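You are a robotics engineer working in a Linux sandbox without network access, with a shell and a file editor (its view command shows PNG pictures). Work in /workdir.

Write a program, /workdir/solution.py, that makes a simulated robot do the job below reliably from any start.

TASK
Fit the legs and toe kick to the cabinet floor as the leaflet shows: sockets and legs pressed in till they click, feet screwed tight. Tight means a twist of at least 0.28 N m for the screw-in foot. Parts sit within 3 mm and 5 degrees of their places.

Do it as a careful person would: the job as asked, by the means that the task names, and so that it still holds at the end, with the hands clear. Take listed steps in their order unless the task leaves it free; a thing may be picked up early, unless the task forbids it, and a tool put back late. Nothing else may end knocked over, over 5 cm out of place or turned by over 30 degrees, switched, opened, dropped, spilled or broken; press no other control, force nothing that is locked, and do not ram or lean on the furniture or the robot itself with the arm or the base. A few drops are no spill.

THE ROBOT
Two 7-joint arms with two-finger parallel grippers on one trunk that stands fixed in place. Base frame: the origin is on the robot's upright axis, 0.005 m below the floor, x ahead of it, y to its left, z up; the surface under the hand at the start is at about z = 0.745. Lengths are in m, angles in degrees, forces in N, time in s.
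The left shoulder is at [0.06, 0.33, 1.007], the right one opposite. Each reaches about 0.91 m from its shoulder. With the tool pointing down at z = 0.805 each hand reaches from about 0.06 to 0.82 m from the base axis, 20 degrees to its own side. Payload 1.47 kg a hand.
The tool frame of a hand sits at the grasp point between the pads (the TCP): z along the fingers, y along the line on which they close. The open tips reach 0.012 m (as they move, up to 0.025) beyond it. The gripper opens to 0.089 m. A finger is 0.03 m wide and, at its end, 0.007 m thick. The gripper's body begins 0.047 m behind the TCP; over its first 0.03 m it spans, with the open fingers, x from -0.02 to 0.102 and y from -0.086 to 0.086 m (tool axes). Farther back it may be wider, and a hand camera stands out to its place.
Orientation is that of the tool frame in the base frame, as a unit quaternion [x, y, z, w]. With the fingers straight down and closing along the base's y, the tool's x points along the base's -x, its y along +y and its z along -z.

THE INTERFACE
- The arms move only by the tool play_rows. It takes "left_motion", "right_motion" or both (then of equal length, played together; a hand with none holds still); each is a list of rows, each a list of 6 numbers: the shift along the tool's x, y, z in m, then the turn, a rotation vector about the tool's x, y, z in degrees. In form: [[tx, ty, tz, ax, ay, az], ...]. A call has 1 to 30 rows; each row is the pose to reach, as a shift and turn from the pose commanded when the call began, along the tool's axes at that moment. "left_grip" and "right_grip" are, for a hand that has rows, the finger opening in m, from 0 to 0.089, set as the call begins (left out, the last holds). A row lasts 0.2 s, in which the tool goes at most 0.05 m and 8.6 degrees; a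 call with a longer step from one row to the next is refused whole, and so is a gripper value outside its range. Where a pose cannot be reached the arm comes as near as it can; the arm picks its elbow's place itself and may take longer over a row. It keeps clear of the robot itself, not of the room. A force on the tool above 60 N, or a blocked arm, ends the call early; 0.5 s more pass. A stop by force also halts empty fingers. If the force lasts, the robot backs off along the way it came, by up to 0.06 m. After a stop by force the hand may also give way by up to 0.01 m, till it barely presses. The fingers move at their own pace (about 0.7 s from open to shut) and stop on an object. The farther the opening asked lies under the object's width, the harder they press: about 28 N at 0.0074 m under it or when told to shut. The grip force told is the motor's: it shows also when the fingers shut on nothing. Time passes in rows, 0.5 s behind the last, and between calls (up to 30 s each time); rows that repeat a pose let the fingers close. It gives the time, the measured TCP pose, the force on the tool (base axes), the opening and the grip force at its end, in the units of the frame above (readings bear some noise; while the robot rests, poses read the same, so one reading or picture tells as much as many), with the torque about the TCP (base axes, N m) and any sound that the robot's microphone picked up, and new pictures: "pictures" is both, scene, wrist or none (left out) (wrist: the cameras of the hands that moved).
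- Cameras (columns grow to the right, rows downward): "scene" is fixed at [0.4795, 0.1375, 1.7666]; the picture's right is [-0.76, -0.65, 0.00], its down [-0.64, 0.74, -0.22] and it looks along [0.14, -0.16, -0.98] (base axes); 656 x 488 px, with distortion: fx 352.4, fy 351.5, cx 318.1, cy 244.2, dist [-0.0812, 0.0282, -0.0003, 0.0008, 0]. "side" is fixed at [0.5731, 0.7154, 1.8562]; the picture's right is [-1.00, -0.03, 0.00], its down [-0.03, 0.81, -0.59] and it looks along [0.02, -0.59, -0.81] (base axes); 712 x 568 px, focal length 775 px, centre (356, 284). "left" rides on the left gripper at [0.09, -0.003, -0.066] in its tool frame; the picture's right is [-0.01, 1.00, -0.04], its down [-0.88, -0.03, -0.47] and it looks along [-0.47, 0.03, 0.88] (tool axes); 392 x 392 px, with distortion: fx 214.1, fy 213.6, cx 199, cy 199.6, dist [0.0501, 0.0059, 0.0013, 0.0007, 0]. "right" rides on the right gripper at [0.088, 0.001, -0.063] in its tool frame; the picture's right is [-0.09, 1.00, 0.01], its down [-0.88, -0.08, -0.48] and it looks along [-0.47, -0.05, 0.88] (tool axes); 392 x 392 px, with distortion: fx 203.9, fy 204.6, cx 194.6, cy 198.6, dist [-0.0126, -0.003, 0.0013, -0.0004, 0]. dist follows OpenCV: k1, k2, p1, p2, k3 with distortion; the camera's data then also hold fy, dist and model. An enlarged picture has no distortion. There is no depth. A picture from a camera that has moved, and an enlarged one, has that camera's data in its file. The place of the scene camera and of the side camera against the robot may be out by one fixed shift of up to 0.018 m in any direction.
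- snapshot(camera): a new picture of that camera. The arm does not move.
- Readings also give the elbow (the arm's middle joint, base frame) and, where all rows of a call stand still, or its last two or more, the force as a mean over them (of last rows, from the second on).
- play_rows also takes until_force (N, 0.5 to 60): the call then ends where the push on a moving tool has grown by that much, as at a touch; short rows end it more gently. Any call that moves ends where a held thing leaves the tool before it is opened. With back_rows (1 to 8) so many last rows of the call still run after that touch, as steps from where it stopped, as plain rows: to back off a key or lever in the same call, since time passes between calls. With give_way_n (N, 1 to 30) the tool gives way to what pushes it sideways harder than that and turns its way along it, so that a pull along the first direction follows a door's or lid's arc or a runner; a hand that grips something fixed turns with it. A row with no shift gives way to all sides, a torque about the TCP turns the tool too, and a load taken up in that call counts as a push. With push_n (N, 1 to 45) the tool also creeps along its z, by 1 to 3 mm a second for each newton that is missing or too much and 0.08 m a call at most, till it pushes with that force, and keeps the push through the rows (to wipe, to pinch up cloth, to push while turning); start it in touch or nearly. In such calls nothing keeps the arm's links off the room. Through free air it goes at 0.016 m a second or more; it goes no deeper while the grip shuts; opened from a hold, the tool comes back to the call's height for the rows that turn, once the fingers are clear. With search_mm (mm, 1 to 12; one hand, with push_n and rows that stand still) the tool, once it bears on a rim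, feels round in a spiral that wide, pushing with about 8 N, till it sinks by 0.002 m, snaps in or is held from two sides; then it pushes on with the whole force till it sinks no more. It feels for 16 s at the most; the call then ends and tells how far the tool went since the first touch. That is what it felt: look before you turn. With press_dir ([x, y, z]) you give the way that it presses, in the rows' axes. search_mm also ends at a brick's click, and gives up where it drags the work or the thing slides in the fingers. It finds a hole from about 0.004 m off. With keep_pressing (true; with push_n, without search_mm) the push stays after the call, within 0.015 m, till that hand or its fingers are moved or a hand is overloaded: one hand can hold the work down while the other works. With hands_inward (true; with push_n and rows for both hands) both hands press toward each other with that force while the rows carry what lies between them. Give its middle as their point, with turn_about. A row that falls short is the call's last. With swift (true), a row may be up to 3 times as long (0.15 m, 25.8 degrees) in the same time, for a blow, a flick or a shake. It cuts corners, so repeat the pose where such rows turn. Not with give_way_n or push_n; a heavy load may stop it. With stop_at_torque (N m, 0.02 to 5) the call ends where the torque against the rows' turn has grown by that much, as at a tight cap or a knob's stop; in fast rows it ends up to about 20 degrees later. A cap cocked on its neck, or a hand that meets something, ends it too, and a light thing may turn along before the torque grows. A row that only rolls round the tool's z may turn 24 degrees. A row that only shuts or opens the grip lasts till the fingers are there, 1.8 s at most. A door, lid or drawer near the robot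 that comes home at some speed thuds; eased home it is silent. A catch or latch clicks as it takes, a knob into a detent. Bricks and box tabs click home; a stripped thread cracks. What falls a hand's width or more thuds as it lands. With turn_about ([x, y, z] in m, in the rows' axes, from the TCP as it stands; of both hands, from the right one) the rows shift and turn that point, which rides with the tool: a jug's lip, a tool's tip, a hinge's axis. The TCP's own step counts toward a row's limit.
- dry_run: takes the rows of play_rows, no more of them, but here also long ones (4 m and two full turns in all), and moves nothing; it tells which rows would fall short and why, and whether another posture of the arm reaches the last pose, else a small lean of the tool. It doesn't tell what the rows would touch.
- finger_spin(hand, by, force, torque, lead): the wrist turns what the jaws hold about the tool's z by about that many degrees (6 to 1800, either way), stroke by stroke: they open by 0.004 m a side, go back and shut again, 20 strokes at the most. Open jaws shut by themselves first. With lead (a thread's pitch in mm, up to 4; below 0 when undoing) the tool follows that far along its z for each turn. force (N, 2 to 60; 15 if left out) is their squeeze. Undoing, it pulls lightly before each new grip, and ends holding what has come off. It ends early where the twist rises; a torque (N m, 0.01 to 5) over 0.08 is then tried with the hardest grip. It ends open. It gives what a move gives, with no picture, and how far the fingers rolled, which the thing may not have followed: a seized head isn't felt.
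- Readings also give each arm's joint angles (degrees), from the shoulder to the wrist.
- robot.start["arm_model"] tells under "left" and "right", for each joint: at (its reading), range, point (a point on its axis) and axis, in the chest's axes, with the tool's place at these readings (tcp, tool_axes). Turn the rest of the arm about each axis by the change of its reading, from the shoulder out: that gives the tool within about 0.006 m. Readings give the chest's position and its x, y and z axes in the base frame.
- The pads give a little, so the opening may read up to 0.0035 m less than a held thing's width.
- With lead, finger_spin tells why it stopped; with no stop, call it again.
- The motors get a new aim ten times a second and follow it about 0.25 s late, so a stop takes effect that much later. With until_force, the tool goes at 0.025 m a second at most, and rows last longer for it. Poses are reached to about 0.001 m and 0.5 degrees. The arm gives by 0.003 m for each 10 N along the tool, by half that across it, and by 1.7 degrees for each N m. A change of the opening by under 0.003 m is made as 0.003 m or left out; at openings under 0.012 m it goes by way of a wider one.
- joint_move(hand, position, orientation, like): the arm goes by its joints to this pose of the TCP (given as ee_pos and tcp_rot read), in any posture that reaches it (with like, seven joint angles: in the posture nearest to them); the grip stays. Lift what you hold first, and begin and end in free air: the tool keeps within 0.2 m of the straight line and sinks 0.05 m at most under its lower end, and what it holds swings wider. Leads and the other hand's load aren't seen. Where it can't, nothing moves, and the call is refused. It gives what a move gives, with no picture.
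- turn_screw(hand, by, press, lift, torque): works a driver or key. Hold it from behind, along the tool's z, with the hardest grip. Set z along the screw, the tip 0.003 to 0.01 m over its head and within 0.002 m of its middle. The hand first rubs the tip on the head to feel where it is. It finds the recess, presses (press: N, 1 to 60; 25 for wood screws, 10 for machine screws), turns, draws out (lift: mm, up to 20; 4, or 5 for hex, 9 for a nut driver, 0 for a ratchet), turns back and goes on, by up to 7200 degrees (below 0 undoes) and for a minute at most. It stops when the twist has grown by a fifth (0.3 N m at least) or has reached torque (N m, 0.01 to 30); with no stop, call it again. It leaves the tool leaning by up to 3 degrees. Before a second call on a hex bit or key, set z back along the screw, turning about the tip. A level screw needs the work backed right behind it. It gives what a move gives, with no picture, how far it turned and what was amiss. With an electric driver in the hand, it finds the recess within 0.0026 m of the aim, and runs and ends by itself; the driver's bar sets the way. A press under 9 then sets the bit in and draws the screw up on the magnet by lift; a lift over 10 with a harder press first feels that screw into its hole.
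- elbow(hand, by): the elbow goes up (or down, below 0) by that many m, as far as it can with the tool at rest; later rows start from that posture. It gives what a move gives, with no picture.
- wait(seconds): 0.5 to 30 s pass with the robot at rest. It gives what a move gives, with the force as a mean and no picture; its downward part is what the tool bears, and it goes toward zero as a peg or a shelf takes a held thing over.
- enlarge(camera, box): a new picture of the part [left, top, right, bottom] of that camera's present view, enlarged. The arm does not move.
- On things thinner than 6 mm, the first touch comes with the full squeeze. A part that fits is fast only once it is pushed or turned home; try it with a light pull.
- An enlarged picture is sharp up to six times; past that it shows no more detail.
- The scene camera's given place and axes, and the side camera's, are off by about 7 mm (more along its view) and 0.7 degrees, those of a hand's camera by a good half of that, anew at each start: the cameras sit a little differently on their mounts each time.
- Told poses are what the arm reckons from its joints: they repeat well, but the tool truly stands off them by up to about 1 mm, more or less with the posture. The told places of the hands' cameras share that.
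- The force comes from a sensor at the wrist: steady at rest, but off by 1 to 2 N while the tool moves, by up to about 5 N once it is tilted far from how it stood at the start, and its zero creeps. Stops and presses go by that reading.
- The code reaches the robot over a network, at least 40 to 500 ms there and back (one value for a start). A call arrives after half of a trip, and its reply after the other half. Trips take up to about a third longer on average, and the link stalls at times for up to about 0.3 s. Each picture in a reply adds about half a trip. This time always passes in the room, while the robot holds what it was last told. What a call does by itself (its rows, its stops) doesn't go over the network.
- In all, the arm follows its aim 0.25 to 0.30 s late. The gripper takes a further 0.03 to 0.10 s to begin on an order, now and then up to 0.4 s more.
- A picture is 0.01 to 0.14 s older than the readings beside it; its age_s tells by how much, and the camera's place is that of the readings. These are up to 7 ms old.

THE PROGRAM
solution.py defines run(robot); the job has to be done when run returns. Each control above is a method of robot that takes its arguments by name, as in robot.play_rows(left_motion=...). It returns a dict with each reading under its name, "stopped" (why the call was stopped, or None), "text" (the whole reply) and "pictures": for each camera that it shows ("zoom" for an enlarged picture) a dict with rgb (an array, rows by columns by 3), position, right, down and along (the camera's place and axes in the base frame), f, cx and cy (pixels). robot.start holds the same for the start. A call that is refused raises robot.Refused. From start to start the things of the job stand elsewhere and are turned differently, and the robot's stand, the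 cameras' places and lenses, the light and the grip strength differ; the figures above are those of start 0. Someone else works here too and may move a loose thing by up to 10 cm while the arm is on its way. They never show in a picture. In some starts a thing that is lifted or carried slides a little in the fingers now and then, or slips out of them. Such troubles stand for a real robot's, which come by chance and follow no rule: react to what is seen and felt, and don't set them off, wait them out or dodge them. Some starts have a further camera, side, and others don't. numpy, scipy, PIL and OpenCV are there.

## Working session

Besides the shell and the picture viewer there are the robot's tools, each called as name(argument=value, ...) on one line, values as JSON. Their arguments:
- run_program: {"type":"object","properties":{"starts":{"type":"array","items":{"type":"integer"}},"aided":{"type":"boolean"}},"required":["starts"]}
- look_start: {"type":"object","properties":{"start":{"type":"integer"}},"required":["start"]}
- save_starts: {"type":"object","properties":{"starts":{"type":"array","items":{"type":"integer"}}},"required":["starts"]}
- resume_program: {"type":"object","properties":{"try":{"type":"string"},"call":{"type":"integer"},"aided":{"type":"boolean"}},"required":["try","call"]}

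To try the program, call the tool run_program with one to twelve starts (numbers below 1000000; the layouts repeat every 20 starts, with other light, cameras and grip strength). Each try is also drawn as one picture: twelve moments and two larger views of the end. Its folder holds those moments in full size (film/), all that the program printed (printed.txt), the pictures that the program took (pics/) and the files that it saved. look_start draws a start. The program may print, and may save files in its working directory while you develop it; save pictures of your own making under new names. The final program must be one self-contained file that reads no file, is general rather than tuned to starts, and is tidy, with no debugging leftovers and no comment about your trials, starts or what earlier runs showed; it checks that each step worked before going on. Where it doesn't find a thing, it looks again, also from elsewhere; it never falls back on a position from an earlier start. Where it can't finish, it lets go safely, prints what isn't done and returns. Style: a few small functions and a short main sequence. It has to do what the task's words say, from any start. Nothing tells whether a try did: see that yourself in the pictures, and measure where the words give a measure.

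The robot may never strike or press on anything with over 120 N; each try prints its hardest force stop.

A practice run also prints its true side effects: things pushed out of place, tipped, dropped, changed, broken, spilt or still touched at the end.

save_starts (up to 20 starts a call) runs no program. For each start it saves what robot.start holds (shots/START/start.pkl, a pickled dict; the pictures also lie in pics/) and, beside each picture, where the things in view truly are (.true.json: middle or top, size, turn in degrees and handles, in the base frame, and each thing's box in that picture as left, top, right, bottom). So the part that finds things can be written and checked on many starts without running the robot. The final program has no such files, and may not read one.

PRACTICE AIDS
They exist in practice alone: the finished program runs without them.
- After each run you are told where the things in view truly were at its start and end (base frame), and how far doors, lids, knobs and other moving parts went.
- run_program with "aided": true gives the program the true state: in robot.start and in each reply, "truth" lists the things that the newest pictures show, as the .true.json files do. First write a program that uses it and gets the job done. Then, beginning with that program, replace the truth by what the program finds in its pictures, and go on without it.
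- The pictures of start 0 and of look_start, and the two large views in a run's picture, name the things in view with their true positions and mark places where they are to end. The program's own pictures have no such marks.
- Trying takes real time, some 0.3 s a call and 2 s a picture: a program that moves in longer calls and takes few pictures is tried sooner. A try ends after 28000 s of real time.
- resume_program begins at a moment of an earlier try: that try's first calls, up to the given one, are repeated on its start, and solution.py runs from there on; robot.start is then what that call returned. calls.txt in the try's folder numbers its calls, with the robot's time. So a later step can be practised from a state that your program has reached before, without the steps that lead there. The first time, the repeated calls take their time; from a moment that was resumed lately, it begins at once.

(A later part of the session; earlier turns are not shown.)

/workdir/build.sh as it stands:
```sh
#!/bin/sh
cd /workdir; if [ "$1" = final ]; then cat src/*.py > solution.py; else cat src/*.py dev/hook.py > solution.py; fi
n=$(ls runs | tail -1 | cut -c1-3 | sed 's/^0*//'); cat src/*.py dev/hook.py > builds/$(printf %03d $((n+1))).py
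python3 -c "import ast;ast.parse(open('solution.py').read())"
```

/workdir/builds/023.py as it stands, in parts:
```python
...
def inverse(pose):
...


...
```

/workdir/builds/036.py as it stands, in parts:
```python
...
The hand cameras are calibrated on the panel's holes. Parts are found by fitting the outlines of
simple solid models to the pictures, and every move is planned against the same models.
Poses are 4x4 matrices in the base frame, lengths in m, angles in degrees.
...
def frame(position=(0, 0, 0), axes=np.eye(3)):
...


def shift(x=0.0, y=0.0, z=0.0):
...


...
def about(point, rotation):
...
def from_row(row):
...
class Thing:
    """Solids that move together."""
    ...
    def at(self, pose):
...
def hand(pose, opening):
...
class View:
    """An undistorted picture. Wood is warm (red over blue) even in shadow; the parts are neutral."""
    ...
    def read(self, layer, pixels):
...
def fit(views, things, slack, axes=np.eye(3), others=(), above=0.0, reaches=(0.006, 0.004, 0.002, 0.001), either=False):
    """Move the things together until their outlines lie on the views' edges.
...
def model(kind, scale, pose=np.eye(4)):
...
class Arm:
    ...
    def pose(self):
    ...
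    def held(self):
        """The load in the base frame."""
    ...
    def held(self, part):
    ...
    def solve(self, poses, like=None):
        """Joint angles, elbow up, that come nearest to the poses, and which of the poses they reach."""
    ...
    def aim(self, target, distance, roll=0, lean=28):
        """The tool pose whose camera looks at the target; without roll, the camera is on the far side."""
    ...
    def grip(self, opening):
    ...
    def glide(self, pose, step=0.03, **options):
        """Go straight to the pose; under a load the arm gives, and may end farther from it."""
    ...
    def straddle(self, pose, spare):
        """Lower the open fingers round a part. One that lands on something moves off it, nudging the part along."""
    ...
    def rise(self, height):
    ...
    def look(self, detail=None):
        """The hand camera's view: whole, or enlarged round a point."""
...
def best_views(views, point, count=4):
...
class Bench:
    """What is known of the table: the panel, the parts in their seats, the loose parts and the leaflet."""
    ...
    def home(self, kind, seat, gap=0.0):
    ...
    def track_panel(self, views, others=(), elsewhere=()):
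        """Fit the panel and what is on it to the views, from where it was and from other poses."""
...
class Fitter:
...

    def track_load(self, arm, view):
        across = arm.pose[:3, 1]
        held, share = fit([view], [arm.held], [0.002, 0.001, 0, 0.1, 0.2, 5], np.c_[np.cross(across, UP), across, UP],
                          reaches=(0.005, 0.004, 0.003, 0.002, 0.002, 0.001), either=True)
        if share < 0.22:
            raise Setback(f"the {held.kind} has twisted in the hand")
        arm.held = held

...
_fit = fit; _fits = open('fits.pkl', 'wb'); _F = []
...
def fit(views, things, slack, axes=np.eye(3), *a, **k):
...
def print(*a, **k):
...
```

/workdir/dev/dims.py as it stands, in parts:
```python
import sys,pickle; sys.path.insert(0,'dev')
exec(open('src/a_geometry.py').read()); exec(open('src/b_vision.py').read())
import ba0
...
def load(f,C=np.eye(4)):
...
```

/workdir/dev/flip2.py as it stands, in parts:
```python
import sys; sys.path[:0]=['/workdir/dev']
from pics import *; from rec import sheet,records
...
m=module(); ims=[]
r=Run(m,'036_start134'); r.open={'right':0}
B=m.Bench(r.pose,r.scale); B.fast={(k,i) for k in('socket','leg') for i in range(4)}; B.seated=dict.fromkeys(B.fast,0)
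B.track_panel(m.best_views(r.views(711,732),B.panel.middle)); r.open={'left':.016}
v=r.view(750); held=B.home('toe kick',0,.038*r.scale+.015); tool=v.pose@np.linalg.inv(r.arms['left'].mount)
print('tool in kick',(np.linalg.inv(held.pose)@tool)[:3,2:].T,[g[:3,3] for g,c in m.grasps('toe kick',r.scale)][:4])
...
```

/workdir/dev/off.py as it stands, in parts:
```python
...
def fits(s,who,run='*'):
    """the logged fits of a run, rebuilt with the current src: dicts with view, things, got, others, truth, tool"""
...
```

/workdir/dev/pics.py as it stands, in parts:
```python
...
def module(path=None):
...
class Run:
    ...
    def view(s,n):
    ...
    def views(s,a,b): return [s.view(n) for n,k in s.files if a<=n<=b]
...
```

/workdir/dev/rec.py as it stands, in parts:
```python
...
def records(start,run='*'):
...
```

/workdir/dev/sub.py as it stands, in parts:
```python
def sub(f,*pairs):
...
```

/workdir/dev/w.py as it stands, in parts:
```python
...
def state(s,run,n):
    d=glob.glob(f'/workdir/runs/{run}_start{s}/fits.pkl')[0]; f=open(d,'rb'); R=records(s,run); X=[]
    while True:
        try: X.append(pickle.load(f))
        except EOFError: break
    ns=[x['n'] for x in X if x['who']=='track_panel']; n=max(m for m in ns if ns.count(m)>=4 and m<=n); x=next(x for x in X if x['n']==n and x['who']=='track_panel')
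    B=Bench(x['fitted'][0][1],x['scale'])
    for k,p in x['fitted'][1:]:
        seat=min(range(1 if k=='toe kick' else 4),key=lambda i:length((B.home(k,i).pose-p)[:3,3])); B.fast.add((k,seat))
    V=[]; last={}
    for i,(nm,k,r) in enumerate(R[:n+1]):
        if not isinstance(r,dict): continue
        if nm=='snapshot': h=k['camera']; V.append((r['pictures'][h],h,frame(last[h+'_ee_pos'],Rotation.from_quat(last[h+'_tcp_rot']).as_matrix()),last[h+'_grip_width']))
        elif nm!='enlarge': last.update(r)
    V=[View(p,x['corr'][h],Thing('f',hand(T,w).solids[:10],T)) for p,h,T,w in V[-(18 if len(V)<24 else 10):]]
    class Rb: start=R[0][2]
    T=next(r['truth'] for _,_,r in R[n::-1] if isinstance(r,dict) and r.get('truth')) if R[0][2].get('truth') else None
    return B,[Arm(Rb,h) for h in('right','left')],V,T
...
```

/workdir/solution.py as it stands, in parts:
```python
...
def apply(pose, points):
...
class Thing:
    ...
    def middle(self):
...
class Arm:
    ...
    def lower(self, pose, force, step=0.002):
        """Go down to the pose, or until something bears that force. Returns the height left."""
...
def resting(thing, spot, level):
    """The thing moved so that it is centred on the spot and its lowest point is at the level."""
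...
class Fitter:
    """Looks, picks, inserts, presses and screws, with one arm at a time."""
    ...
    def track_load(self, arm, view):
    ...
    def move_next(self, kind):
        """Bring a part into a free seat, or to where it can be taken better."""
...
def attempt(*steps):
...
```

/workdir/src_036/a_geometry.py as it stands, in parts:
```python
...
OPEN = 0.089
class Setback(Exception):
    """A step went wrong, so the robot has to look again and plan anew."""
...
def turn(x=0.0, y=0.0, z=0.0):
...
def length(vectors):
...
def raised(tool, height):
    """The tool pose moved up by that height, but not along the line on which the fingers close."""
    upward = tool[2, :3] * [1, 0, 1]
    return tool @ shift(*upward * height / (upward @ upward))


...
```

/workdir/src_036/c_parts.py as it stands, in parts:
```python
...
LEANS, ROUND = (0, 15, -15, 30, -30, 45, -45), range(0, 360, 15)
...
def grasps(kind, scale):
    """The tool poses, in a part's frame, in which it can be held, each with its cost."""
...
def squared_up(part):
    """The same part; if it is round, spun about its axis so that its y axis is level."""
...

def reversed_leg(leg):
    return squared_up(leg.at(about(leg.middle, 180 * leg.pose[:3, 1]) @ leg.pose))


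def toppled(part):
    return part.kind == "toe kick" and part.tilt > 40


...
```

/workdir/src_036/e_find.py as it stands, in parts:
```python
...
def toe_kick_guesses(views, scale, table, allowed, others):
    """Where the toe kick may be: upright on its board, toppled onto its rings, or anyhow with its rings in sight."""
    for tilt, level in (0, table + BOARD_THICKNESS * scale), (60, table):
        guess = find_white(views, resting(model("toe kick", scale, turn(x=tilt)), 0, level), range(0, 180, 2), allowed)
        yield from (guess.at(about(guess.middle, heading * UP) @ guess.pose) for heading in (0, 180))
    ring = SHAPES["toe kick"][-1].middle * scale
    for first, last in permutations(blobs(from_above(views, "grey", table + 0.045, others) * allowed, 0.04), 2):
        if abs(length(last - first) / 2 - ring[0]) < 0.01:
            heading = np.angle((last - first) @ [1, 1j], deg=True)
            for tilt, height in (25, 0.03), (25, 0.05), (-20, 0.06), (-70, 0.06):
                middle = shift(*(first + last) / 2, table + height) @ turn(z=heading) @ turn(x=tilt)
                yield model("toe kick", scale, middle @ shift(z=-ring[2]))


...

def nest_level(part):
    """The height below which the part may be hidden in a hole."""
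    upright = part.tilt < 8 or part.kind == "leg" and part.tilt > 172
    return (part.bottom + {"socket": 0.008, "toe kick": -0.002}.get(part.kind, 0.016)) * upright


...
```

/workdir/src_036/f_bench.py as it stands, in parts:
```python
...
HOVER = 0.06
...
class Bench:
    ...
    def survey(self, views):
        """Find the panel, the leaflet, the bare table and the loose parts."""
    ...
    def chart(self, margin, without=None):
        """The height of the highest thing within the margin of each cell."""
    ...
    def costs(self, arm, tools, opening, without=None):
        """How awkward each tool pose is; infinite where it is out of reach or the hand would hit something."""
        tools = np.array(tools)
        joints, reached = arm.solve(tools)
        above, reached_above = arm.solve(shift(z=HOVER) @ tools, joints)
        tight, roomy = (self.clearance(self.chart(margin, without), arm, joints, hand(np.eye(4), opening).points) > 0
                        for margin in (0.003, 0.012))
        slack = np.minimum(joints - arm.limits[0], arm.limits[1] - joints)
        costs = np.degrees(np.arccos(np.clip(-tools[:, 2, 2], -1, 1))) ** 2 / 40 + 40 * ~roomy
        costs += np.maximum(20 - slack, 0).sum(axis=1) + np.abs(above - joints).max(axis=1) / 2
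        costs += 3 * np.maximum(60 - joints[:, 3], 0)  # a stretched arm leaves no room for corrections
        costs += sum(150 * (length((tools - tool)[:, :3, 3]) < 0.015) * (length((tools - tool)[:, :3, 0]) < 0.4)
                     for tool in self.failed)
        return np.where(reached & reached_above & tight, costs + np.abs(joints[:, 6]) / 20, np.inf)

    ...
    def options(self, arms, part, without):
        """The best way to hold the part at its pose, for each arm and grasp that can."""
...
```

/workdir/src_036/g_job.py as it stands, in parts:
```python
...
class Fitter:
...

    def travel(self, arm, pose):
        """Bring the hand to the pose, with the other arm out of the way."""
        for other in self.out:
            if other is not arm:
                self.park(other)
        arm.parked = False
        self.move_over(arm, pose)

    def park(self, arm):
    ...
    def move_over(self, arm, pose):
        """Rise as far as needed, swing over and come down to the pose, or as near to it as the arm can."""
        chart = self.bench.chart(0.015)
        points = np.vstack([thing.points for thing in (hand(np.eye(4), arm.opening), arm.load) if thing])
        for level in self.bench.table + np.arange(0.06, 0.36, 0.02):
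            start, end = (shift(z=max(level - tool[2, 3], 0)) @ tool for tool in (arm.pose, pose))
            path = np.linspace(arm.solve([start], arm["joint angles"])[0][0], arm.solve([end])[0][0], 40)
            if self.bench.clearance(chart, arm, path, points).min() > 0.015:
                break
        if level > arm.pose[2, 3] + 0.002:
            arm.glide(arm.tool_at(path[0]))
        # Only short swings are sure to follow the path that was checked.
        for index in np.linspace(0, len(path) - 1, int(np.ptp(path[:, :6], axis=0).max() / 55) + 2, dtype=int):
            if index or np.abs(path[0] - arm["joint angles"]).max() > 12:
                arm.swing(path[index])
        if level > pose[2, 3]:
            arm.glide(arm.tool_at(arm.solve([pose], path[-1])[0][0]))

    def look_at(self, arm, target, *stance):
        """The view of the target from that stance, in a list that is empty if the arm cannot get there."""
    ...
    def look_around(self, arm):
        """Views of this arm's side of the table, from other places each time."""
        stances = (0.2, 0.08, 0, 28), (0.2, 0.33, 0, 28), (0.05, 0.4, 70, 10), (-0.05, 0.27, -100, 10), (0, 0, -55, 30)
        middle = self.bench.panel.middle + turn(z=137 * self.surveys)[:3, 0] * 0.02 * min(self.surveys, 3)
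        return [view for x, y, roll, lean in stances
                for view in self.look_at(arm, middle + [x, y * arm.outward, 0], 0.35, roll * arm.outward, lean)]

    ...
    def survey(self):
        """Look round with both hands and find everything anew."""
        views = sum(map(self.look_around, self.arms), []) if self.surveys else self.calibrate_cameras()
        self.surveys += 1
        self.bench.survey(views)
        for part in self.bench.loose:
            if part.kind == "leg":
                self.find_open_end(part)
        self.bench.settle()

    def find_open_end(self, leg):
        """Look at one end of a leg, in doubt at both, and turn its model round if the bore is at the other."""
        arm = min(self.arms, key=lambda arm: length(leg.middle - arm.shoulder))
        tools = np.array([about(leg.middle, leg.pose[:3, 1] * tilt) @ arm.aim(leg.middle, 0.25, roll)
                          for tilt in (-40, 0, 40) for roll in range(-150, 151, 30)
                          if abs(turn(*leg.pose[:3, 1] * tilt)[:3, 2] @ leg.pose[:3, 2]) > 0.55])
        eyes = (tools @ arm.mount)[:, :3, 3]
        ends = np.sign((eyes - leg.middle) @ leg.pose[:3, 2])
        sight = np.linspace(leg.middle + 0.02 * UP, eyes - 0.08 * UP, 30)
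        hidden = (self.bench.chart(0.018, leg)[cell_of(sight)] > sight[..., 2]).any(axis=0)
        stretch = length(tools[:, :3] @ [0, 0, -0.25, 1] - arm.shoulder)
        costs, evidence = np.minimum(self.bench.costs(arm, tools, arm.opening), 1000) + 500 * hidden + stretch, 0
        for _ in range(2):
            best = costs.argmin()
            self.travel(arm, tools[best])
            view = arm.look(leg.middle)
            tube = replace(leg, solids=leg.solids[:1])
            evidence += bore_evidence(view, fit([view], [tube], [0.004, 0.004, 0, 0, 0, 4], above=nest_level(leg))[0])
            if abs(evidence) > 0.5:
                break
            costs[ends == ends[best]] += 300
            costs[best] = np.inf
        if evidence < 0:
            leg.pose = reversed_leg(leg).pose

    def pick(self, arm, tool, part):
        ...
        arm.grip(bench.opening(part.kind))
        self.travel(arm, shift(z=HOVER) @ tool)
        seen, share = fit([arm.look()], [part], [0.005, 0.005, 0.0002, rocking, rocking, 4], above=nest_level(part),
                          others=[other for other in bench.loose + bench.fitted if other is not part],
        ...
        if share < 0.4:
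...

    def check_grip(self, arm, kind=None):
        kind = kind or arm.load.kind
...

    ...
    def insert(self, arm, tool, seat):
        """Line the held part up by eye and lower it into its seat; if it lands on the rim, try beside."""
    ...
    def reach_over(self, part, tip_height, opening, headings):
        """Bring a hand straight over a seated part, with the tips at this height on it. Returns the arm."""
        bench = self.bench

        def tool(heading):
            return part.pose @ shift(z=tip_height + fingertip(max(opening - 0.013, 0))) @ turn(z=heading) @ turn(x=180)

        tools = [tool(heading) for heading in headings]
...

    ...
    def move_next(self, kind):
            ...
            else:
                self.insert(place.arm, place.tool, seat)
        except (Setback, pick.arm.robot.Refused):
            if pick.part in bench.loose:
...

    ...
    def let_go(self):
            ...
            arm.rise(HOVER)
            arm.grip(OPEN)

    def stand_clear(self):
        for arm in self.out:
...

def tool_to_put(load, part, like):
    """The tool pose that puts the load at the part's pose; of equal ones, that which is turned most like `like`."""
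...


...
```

View /tmp/a.png

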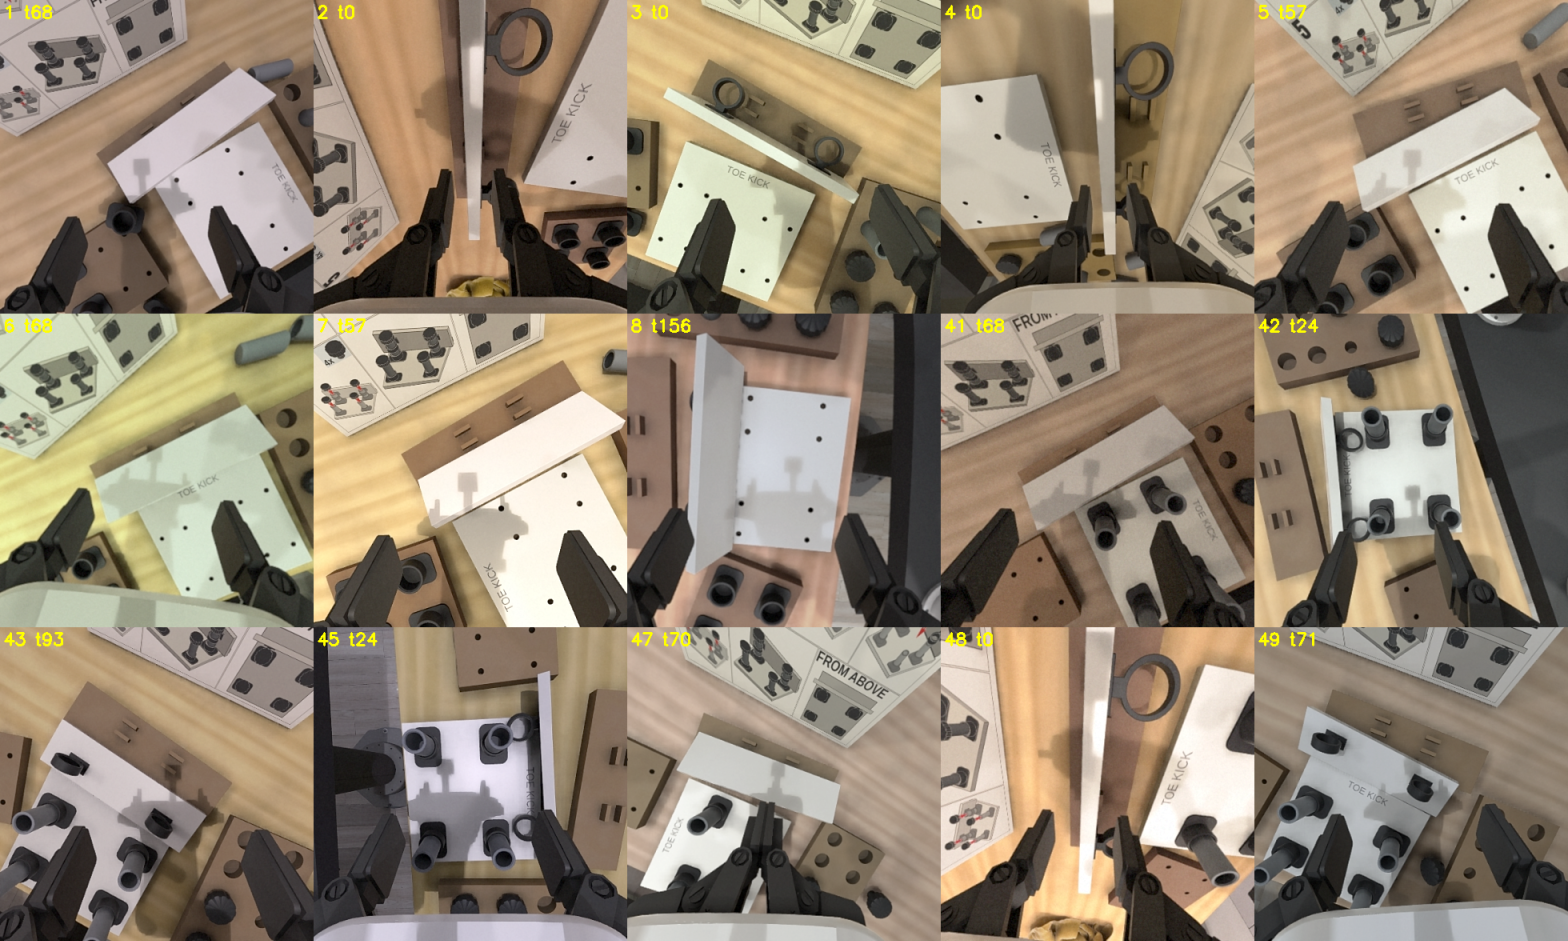

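```bash
cd /workdir; cat > dev/flip.py <<'E'
import sys; sys.path[:0]=['/workdir/dev']
from pics import *; from rec import sheet,records
import re
m=module(); np.set_printoptions(precision=1,suppress=True,linewidth=170)
if not os.path.exists('/tmp/flip.pkl'):
    C=[]
    r=Run(m,'036_start134'); r.open={'right':0}
    B=m.Bench(r.pose,r.scale); B.fast={(k,i) for k in('socket','leg') for i in range(4)}; B.seated=dict.fromkeys(B.fast,0)
    B.track_panel(m.best_views(r.views(711,732),B.panel.middle)); r.open={'left':.016}
    C.append(('134',r.view(750),B.home('toe kick',0,.058*r.scale+.015),1))
    for f in sorted(glob.glob('runs/02[689]_*/fits.pkl')):
        run,s=re.findall(r'\d+',f); h=open(f,'rb'); F=[]
        while True:
            try: F.append(pickle.load(h))
            except EOFError: break
        for x in [x for x in F if x['who']=='track_load' and x['got'][0]=='toe kick'][:1]:
            R=records(int(s),run); _,k,rep=R[x['n']]; side=k['camera']; rd=R[x['n']-1][2]
            tool=m.frame(rd[side+'_ee_pos'],m.Rotation.from_quat(rd[side+'_tcp_rot']).as_matrix())
            C.append((s,m.View({**rep['pictures'][side]},x['corr'][side],m.Thing('f',m.hand(tool,.016).solids[:10],tool)),m.model('toe kick',x['scale'],x['got'][1]),0))
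    pickle.dump(C,open('/tmp/flip.pkl','wb'))
C=pickle.load(open('/tmp/flip.pkl','rb')); globals().update({k:v for k,v in m.__dict__.items() if k[0]!='_'})
def ways(view,part):
    out=[]
    for flip in 0,180:
        ms=[]
        for x,z in product((-.005,.005),(-.006,.006)):
            g=part.at(about(part.middle,flip*part.pose[:3,1])@part.pose@shift(x,0,z))
            p,sh=fit([view],[g],[.005,.001,.005,.1,3,3],g.pose[:3,:3],reaches=(.008,.006,.004,.003,.002,.001))
            ring=fit([view],[replace(p,solids=p.solids[1:])],np.zeros(6),reaches=[.001])[1]
            ms.append((sh,ring,p))
        out.append(max(ms,key=itemgetter(0)))
    return out
rng=np.random.default_rng(0)
for s,v,h,flipped in C[:1]*3+C:
    e=rng.uniform(-1,1,6)*[.006,0,.008,0,5,1]; piv=frame(h.middle,h.pose[:3,:3]); o=ways(v,h.at(piv@from_row(e)@inverse(piv)@h.pose))
    p=o[flipped][2]; print(s,'%.2f %.2f r %.2f %.2f'%(o[0][0],o[1][0],o[0][1],o[1][1]),((p.middle-h.middle)@h.pose[:3,:3]*1e3)[::2],round(p.tilt,1),end='; ')
E
python dev/flip.py
```

```text
134 0.52 0.65 r 0.31 0.55 [ 0.2 -3.3] 177.1; 134 0.52 0.66 r 0.30 0.55 [ 0.3 -3.9] 176.7; 134 0.52 0.65 r 0.30 0.55 [ 0.2 -3.6] 176.9; 134 0.53 0.65 r 0.30 0.55 [ 0.2 -3. ] 177.3; 60 0.59 0.43 r 0.56 0.45 [-0.2 -0.7] 0.3; 61 0.44 0.39 r 0.29 0.20 [-1.4 -3.9] 1.6; 62 0.59 0.46 r 0.53 0.31 [0.2 0.4] 0.5; 63 0.57 0.45 r 0.39 0.21 [-0.1 -1.4] 0.9; 64 0.50 0.52 r 0.42 0.51 [-0.1  0.1] 0.4; 65 0.57 0.38 r 0.54 0.16 [0.1 3.6] 2.0; 66 0.54 0.29 r 0.53 0.10 [-0.3 -2. ] 1.2; 67 0.48 0.33 r 0.57 0.30 [-0.5  1.9] 0.1; 68 0.71 0.52 r 0.50 0.15 [ 0.1 -1.4] 0.3; 69 0.58 0.48 r 0.39 0.18 [-0.  0.] 0.0; 70 0.54 0.43 r 0.40 0.19 [-0.  -0.9] 0.6; 71 0.44 0.37 r 0.28 0.24 [-1.8 -4.5] 1.8; 73 0.44 0.47 r 0.37 0.36 [-0.6  0. ] 1.7; 75 0.63 0.54 r 0.55 0.45 [0.1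 0.1] 0.3; 78 0.55 0.50 r 0.58 0.57 [0.5 1.8] 0.6; 82 0.43 0.48 r 0.38 0.39 [0.3 6.7] 1.6; 92 0.58 0.53 r 0.53 0.58 [ 0.1 -0.1] 0.6; 93 0.54 0.47 r 0.14 0.14 [ 9.9 -0.9] 0.2; 94 0.41 0.33 r 0.45 0.24 [-0.4 -1.2] 3.1; 95 0.57 0.45 r 0.45 0.26 [0.1 0. ] 1.0; 101 0.58 0.38 r 0.47 0.19 [-0.  -0.2] 0.4; 106 0.58 0.39 r 0.66 0.24 [0.1 1. ] 0.4; 109 0.55 0.40 r 0.48 0.14 [0.1 0.2] 0.3; 111 0.48 0.37 r 0.56 0.32 [-0.3 -0.1] 0.2; 112 0.51 0.37 r 0.45 0.13 [ 0.1 -0.3] 0.6; 114 0.52 0.41 r 0.51 0.24 [-0.3  0. ] 0.8; 67 0.35 0.33 r 0.40 0.28 [-2.2  7.9] 0.9; 75 0.62 0.46 r 0.53 0.25 [-0.  -0.4] 0.6; 82 0.51 0.48 r 0.43 0.39 [-0.   0.2] 0.2; 93 0.53 0.51 r 0.11 0.19 [11.3 -1.6] 0.6; 
```

```bash
cd /workdir && python - <<'E'
import sys; sys.path[:0]=['/workdir/dev']
from sub import *
sub('src/c_parts.py',
'''def reversed_leg(leg):
    return squared_up(leg.at(about(leg.middle, 180 * leg.pose[:3, 1]) @ leg.pose))
''','''def upended(part):
    return squared_up(part.at(about(part.middle, 180 * part.pose[:3, 1]) @ part.pose))
''',
'''def toppled(part):
    return part.kind == "toe kick" and part.tilt > 40
''','''def toppled(part, by=40):
    return part.kind == "toe kick" and part.tilt > by


def rings_up(part):
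    return part.kind == "toe kick" and part.pose[2, 1] < -0.8
''')
sub('src/e_find.py','(-20, 0.06), (-70, 0.06):','(-20, 0.06), (-70, 0.06), (-95, 0.06):')
sub('src/f_bench.py','''        above, reached_above = arm.solve(shift(z=HOVER) @ tools, joints)
''','''        above, reached_above = arm.solve([raised(tool, HOVER) for tool in tools], joints)
''')
sub('src/a_geometry.py','''    """The tool pose moved up by that height, but not along the line on which the fingers close."""
    upward = tool[2, :3] * [1, 0, 1]
    return tool @ shift(*upward * height / (upward @ upward))''','''    """The tool pose moved up by that height, as far as it can without moving along the fingers' closing line."""
    upward = tool[2, :3] * [1, 0, 1]
    return tool @ shift(*upward * height / max(upward @ upward, 0.5))''')
sub('src/g_job.py','reversed_leg(leg)','upended(leg)',
'''                self.park(other)
        arm.parked = False
        self.move_over(arm, pose)
''','''                self.park(other)
        self.move_over(arm, pose)
''',
'''        chart = self.bench.chart(0.015)
''','''        arm.parked, chart = False, self.bench.chart(0.015)
''',
'''        return [view for x, y, roll, lean in stances
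''','''        arm.grip(OPEN)
        return [view for x, y, roll, lean in stances
''',
'''        self.bench.survey(views)
        for part''','''        self.bench.survey(views)
        if closer := [view for part in self.bench.loose for view in self.look_closer(part, views)]:
            self.bench.survey(views + closer)
        for part''',
'''    def find_open_end(self, leg):''','''    def look_closer(self, part, views):
        """More views of a part that was seen only once, or that seems to have fallen over."""
        arm = self.nearest_arm(part)
        doubtful = len(best_views(views, part.middle)) < 2 or part.kind != "leg" and part.tilt > 30
        return [view for roll in (-60, 60) if doubtful for view in self.look_at(arm, part.middle, 0.33, roll, 40)]

    def find_open_end(self, leg):''',
'''        arm = min(self.arms, key=lambda arm: length(leg.middle - arm.shoulder))
''','''        arm = self.nearest_arm(leg)
''',
'''    def travel(self, arm, pose):''','''    def nearest_arm(self, part):
        return min(self.arms, key=lambda arm: length(part.middle - arm.shoulder))

    def travel(self, arm, pose):''',
'''        self.travel(arm, shift(z=HOVER) @ tool)
        seen,''','''        self.travel(arm, raised(tool, HOVER))
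        seen,''',
'''    def check_grip(self, arm, kind=None):''','''    def pick_by_ring(self, part):
        """Lift a toe kick that lies with its rings up by one of them. Returns the arm."""
        bench, opening = self.bench, 0.07
        tools = [part.pose @ shift(*ring.middle) @ turn(x=-90) @ turn(z=heading) @ shift(z=-0.012)
                 for ring in part.solids[1:] for heading in (-90, 90)]
        _, arm, tool = min(((cost, arm, tool) for arm in self.arms
                            for cost, tool in zip(bench.costs(arm, tools, opening, part), tools)), key=itemgetter(0))
        bench.failed.append(tool)  # should it come to this again, another grasp is tried
        arm.grip(opening)
        self.travel(arm, raised(tool, HOVER))
        arm.straddle(tool, 0.005)
        arm.grip(0)
        arm.held = part
        bench.loose.remove(part)
        arm.rise(HOVER)
        return arm

    def hold_flat(self, arm, other, place):
        """Hold the toe kick out with its rings up, where the other hand can take it. Returns that hand's pose."""
        flat = shift(0.52, 0, self.bench.table + 0.25) @ [turn(z=heading) @ turn(x=-90) for heading in ROUND]
        gives, takes = flat @ inverse(arm.load.pose), flat @ inverse(place.part.pose) @ place.tool
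        best = np.argmin(self.bench.costs(arm, gives, OPEN) + self.bench.costs(other, takes, OPEN))
        self.travel(arm, gives[best])
        return takes[best]

    def turn_upright(self, arm):
        """Show a toe kick that had fallen to the other hand, which takes it unless it is held by its upper edge.

        Returns the arm that has it then.
        """
        bench, other = self.bench, self.arms[arm is self.arms[0]]
        place = min(bench.options([other], bench.home("toe kick", 0), None).values(), key=itemgetter(0))
        arm.load = upended(arm.load) if by_upper_edge(arm.load) else arm.load
        self.hold_flat(arm, other, place)
        self.move_over(other, other.aim(arm.held.middle, 0.27))
        arm.held = refit_toe_kick(other.look(), arm.held, hand(arm.pose, arm.opening))
        if by_upper_edge(arm.load):
            return arm
        tool = self.hold_flat(arm, other, place)
        other.grip(bench.opening("toe kick"))
        self.move_over(other, tool @ shift(z=-0.1))
        other.glide(tool, 0.004, until_force=8)
        other.grip(0)
        other.held, arm.load = arm.held, None
        arm.grip(arm.opening + 0.025)
        arm.glide(arm.pose @ shift(z=-0.1))
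        self.check_grip(other)
        return other

    def check_grip(self, arm, kind=None):''',
'''        bench = self.bench
        _, pick, place, seat =''','''        bench = self.bench
        for part in filter(rings_up, bench.loose) if kind == "toe kick" else ():
            arm = self.turn_upright(self.pick_by_ring(part))
            return self.insert(arm, arm.pose, 0)
        _, pick, place, seat =''',
'''                self.insert(place.arm, place.tool, seat)
''','''                self.insert(self.turn_upright(place.arm) if toppled(pick.part, 8) else place.arm, place.tool, seat)
''',
'''def tool_to_put(''','''def by_upper_edge(load):
    return load.pose[2, 2] < -0.4


def tool_to_put(''')
sub('src/e_find.py','''def nest_level(''','''def refit_toe_kick(view, part, holder):
    """A held toe kick as a view of its rings shows it: the way up it was thought to be, or the other."""
    guesses = [way.at(way.pose @ shift(z=z)) for way in (part, upended(part)) for z in (-0.02, 0, 0.02)]
    matches = [fit([view], [guess], [0.01, 0.001, 0.01, 1, 5, 1], guess.pose[:3, :3], [holder],
                   reaches=(0.02, 0.014, 0.009, 0.006, 0.003)) for guess in guesses]
    part, share = max(matches, key=itemgetter(1))
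    if share < 0.3:
        raise Setback("the toe kick is not to be seen in the hand")
    return part


def nest_level(''')
E
cat > /tmp/k.py <<'E'
import sys,re; sys.path[:0]=['/workdir/dev']
from w import *
for s in 43,49:
    L=open(f'runs/025_start{s}/log.txt').read(); n=int(re.search(r'chaos toe kick.*?\[(\d+)\] survey',L,re.S)[1])
    B,A,V,_=state(s,'025',n); B.survey(V); K=[p for p in B.loose if p.kind=='toe kick']
    print(s,[(round(p.tilt),rings_up(p),p.middle) for p in K])
    part=K[0]; tools=[part.pose @ shift(*ring.middle) @ turn(x=-90) @ turn(z=heading) @ shift(z=-0.012) for ring in part.solids[1:] for heading in (-90, 90)]
    for arm in A:
        other=A[arm is A[0]]; print(arm.side,B.costs(arm,tools,.07,part).round())
        place=min(B.options([other],B.home('toe kick',0),part).values(),key=itemgetter(0)); G=inverse(place.part.pose)@place.tool
        flat=shift(0.52,0,B.table+.25)@[turn(z=h)@turn(x=-90) for h in ROUND]
        loads=[inverse(t)@part.pose for t in tools]+[upended(model('toe kick',B.scale,inverse(g))).pose for g,_ in list(grasps('toe kick',B.scale))[:8]]
        print(' take z',G[:3,2].round(2),'y',G[1,1].round())
        for g,_ in list(grasps('toe kick',B.scale))[:8]:
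            c=B.costs(other,flat@g,OPEN); print('  ',[round(min((B.costs(arm,flat@inverse(l),OPEN)+c).min(),9999)) for l in loads]) if s==43 else 0
E
cat dev/w.py | cut -c1-250; python /tmp/k.py
```

```text
"""state(s, run, n): Bench, arms, views of the survey whose track_panel was at call n (current src)"""
from off import *
def state(s,run,n):
    d=glob.glob(f'/workdir/runs/{run}_start{s}/fits.pkl')[0]; f=open(d,'rb'); R=records(s,run); X=[]
    while True:
        try: X.append(pickle.load(f))
        except EOFError: break
    ns=[x['n'] for x in X if x['who']=='track_panel']; n=max(m for m in ns if ns.count(m)>=4 and m<=n); x=next(x for x in X if x['n']==n and x['who']=='track_panel')
    B=Bench(x['fitted'][0][1],x['scale'])
    for k,p in x['fitted'][1:]:
        seat=min(range(1 if k=='toe kick' else 4),key=lambda i:length((B.home(k,i).pose-p)[:3,3])); B.fast.add((k,seat))
    V=[]; last={}
    for i,(nm,k,r) in enumerate(R[:n+1]):
        if not isinstance(r,dict): continue
        if nm=='snapshot': h=k['camera']; V.append((r['pictures'][h],h,frame(last[h+'_ee_pos'],Rotation.from_quat(last[h+'_tcp_rot']).as_matrix()),last[h+'_grip_width']))
        elif nm!='enlarge': last.update(r)
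    V=[View(p,x['corr'][h],Thing('f',hand(T,w).solids[:10],T)) for p,h,T,w in V[-(18 if len(V)<24 else 10):]]
    class Rb: start=R[0][2]
    T=next(r['truth'] for _,_,r in R[n::-1] if isinstance(r,dict) and r.get('truth')) if R[0][2].get('truth') else None
    return B,[Arm(Rb,h) for h in('right','left')],V,T
def show(B): print(*sorted(f'{p.kind[0]}{p.tilt:.0f}({p.middle[0]*1e3:.0f},{p.middle[1]*1e3:.0f},{(p.bottom-B.table)*1e3:.0f})' for p in B.loose))
43 [(93, np.True_, array([ 0.5837, -0.0005,  0.7593]))]
right [12.  6. 10.  6.]
 take z [ 0. -0. -1.] y -1.0
   [211, 217, 246, 241, 413, 413, 413, 414, 411, 411, 416, 420]
   [211, 219, 213, 237, 414, 413, 413, 413, 411, 413, 420, 419]
   [211, 222, 211, 235, 414, 414, 413, 413, 411, 418, 419, 420]
   [211, 230, 210, 235, 417, 414, 413, 413, 417, 418, 419, 420]
   [215, 220, 243, 239, 417, 418, 418, 418, 414, 414, 419, 425]
   [216, 219, 243, 230, 417, 418, 418, 418, 414, 414, 414, 422]
   [216, 218, 235, 230, 418, 418, 418, 419, 413, 414, 414, 414]
   [216, 218, 227, 226, 418, 418, 419, 419, 413, 413, 414, 414]
left [11.  6. 27.  5.]
 take z [ 0.  0. -1.] y 1.0
   [243, 239, 215, 220, 414, 414, 419, 425, 417, 418, 418, 418]
   [243, 230, 216, 219, 414, 414, 414, 422, 417, 418, 418, 418]
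   [235, 230, 216, 218, 413, 414, 414, 414, 418, 418, 418, 419]
   [227, 226, 216, 218, 413, 413, 414, 414, 418, 418, 419, 419]
   [246, 241, 211, 217, 411, 411, 416, 420, 413, 413, 413, 414]
   [213, 237, 211, 219, 411, 413, 420, 419, 414, 413, 413, 413]
   [211, 235, 211, 222, 411, 418, 419, 420, 414, 414, 413, 413]
   [210, 235, 211, 230, 417, 418, 419, 420, 417, 414, 413, 413]
49 [(71, np.True_, array([ 0.6484, -0.0744,  0.7594]))]
right [15. inf 15. inf]
 take z [-0. -0. -1.] y -1.0
left [14. inf 15. inf]
 take z [ 0.  0. -1.] y 1.0
```

```bash
cd /workdir && cat > dev/handover.py <<'E'

# ======== experiment: lay the toe kick down badly, and recover it
Bench.unfinished = lambda s: [('toe kick', 0)] + [(k, i) for k in ('socket', 'leg', 'foot') for i in range(4)]
Fitter.find_open_end = lambda s, leg: None
Bench.search_seats = lambda s, v: None
def _true():
    K = [x for x in _R.truth if x['name'] == 'toe kick']; return K[0] if K else dict(tilt=-1, centre=[0, 0, 0])
def _err(p):
    return ((np.array(_true()['centre']) - apply(p.pose, np.array([0, .01325, .042]) * _F[0].bench.scale)) @ p.pose[:3, :3] * 1e3).round(1)
def _insert(s, arm, tool, seat):
    s.travel(arm, tool_to_put(arm.load, s.bench.home('toe kick', 0, 0.06), tool)); v = arm.look()
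    print('Hover', arm.side, 'true tilt', _true()['tilt'], 'err', _err(arm.held)); s.track_load(arm, v)
Fitter.insert = _insert
_refit = refit_toe_kick; _cheat = [0]
def refit_toe_kick(view, part, holder):
    sh = [round(max(_fit([view], [w.at(w.pose @ shift(z=z))], [0.01, 0.001, 0.01, 1, 5, 1], w.pose[:3, :3], [holder], reaches=(0.02, 0.014, 0.009, 0.006, 0.003))[1] for z in (-.02, 0, .02)), 2) for w in (part, upended(part))]
    p = _refit(view, part, holder); print('Refit', *sh, 'err', _err(p))
    return upended(p) if _cheat[0] else p
def _run(robot):
    f = Fitter(robot); rng = np.random.default_rng(int(abs(robot.start['right_ee_pos'][0]) * 1e4))
    modes = list(rng.permutation(['flat', 'upside', 'toppled'])) + ['end']
    for mode in modes:
        for _ in range(3):
            attempt(f.let_go, f.survey, lambda: print('Found', [(round(p.tilt), _err(p)) for p in f.bench.loose if p.kind == 'toe kick'], _true()['tilt']), lambda: f.move_next('toe kick'), lambda: _cheat.append(1))
            if len(_cheat) > 1: break
        else: return
        _cheat.pop(); arm = next(a for a in f.arms if a.holds); b = f.bench; b.failed = []
        if mode == 'end': return
        print('Mode', mode)
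        if mode == 'upside':
            _cheat[0] = 1; arm = f.turn_upright(arm); _cheat[0] = 0
        h = b.home('toe kick', 0); y = rng.uniform(-0.03, 0.1)
        p = h.at(h.pose @ shift(y=y) @ turn(z=rng.uniform(-15, 15)) @ turn(x=-25 if mode == 'flat' else 25)); p = resting(p, p.middle[:2], b.table + 0.035)
        f.travel(arm, shift(z=0.04) @ tool_to_put(arm.load, p, arm.pose)); arm.lower(tool_to_put(arm.load, p, arm.pose), 4, 0.004)
        arm.load = None; arm.grip(OPEN); arm.glide(raised(arm.pose, 0.06), 0.005)
E
./build.sh && cat dev/handover.py >> solution.py
```

```text
(no output)
```

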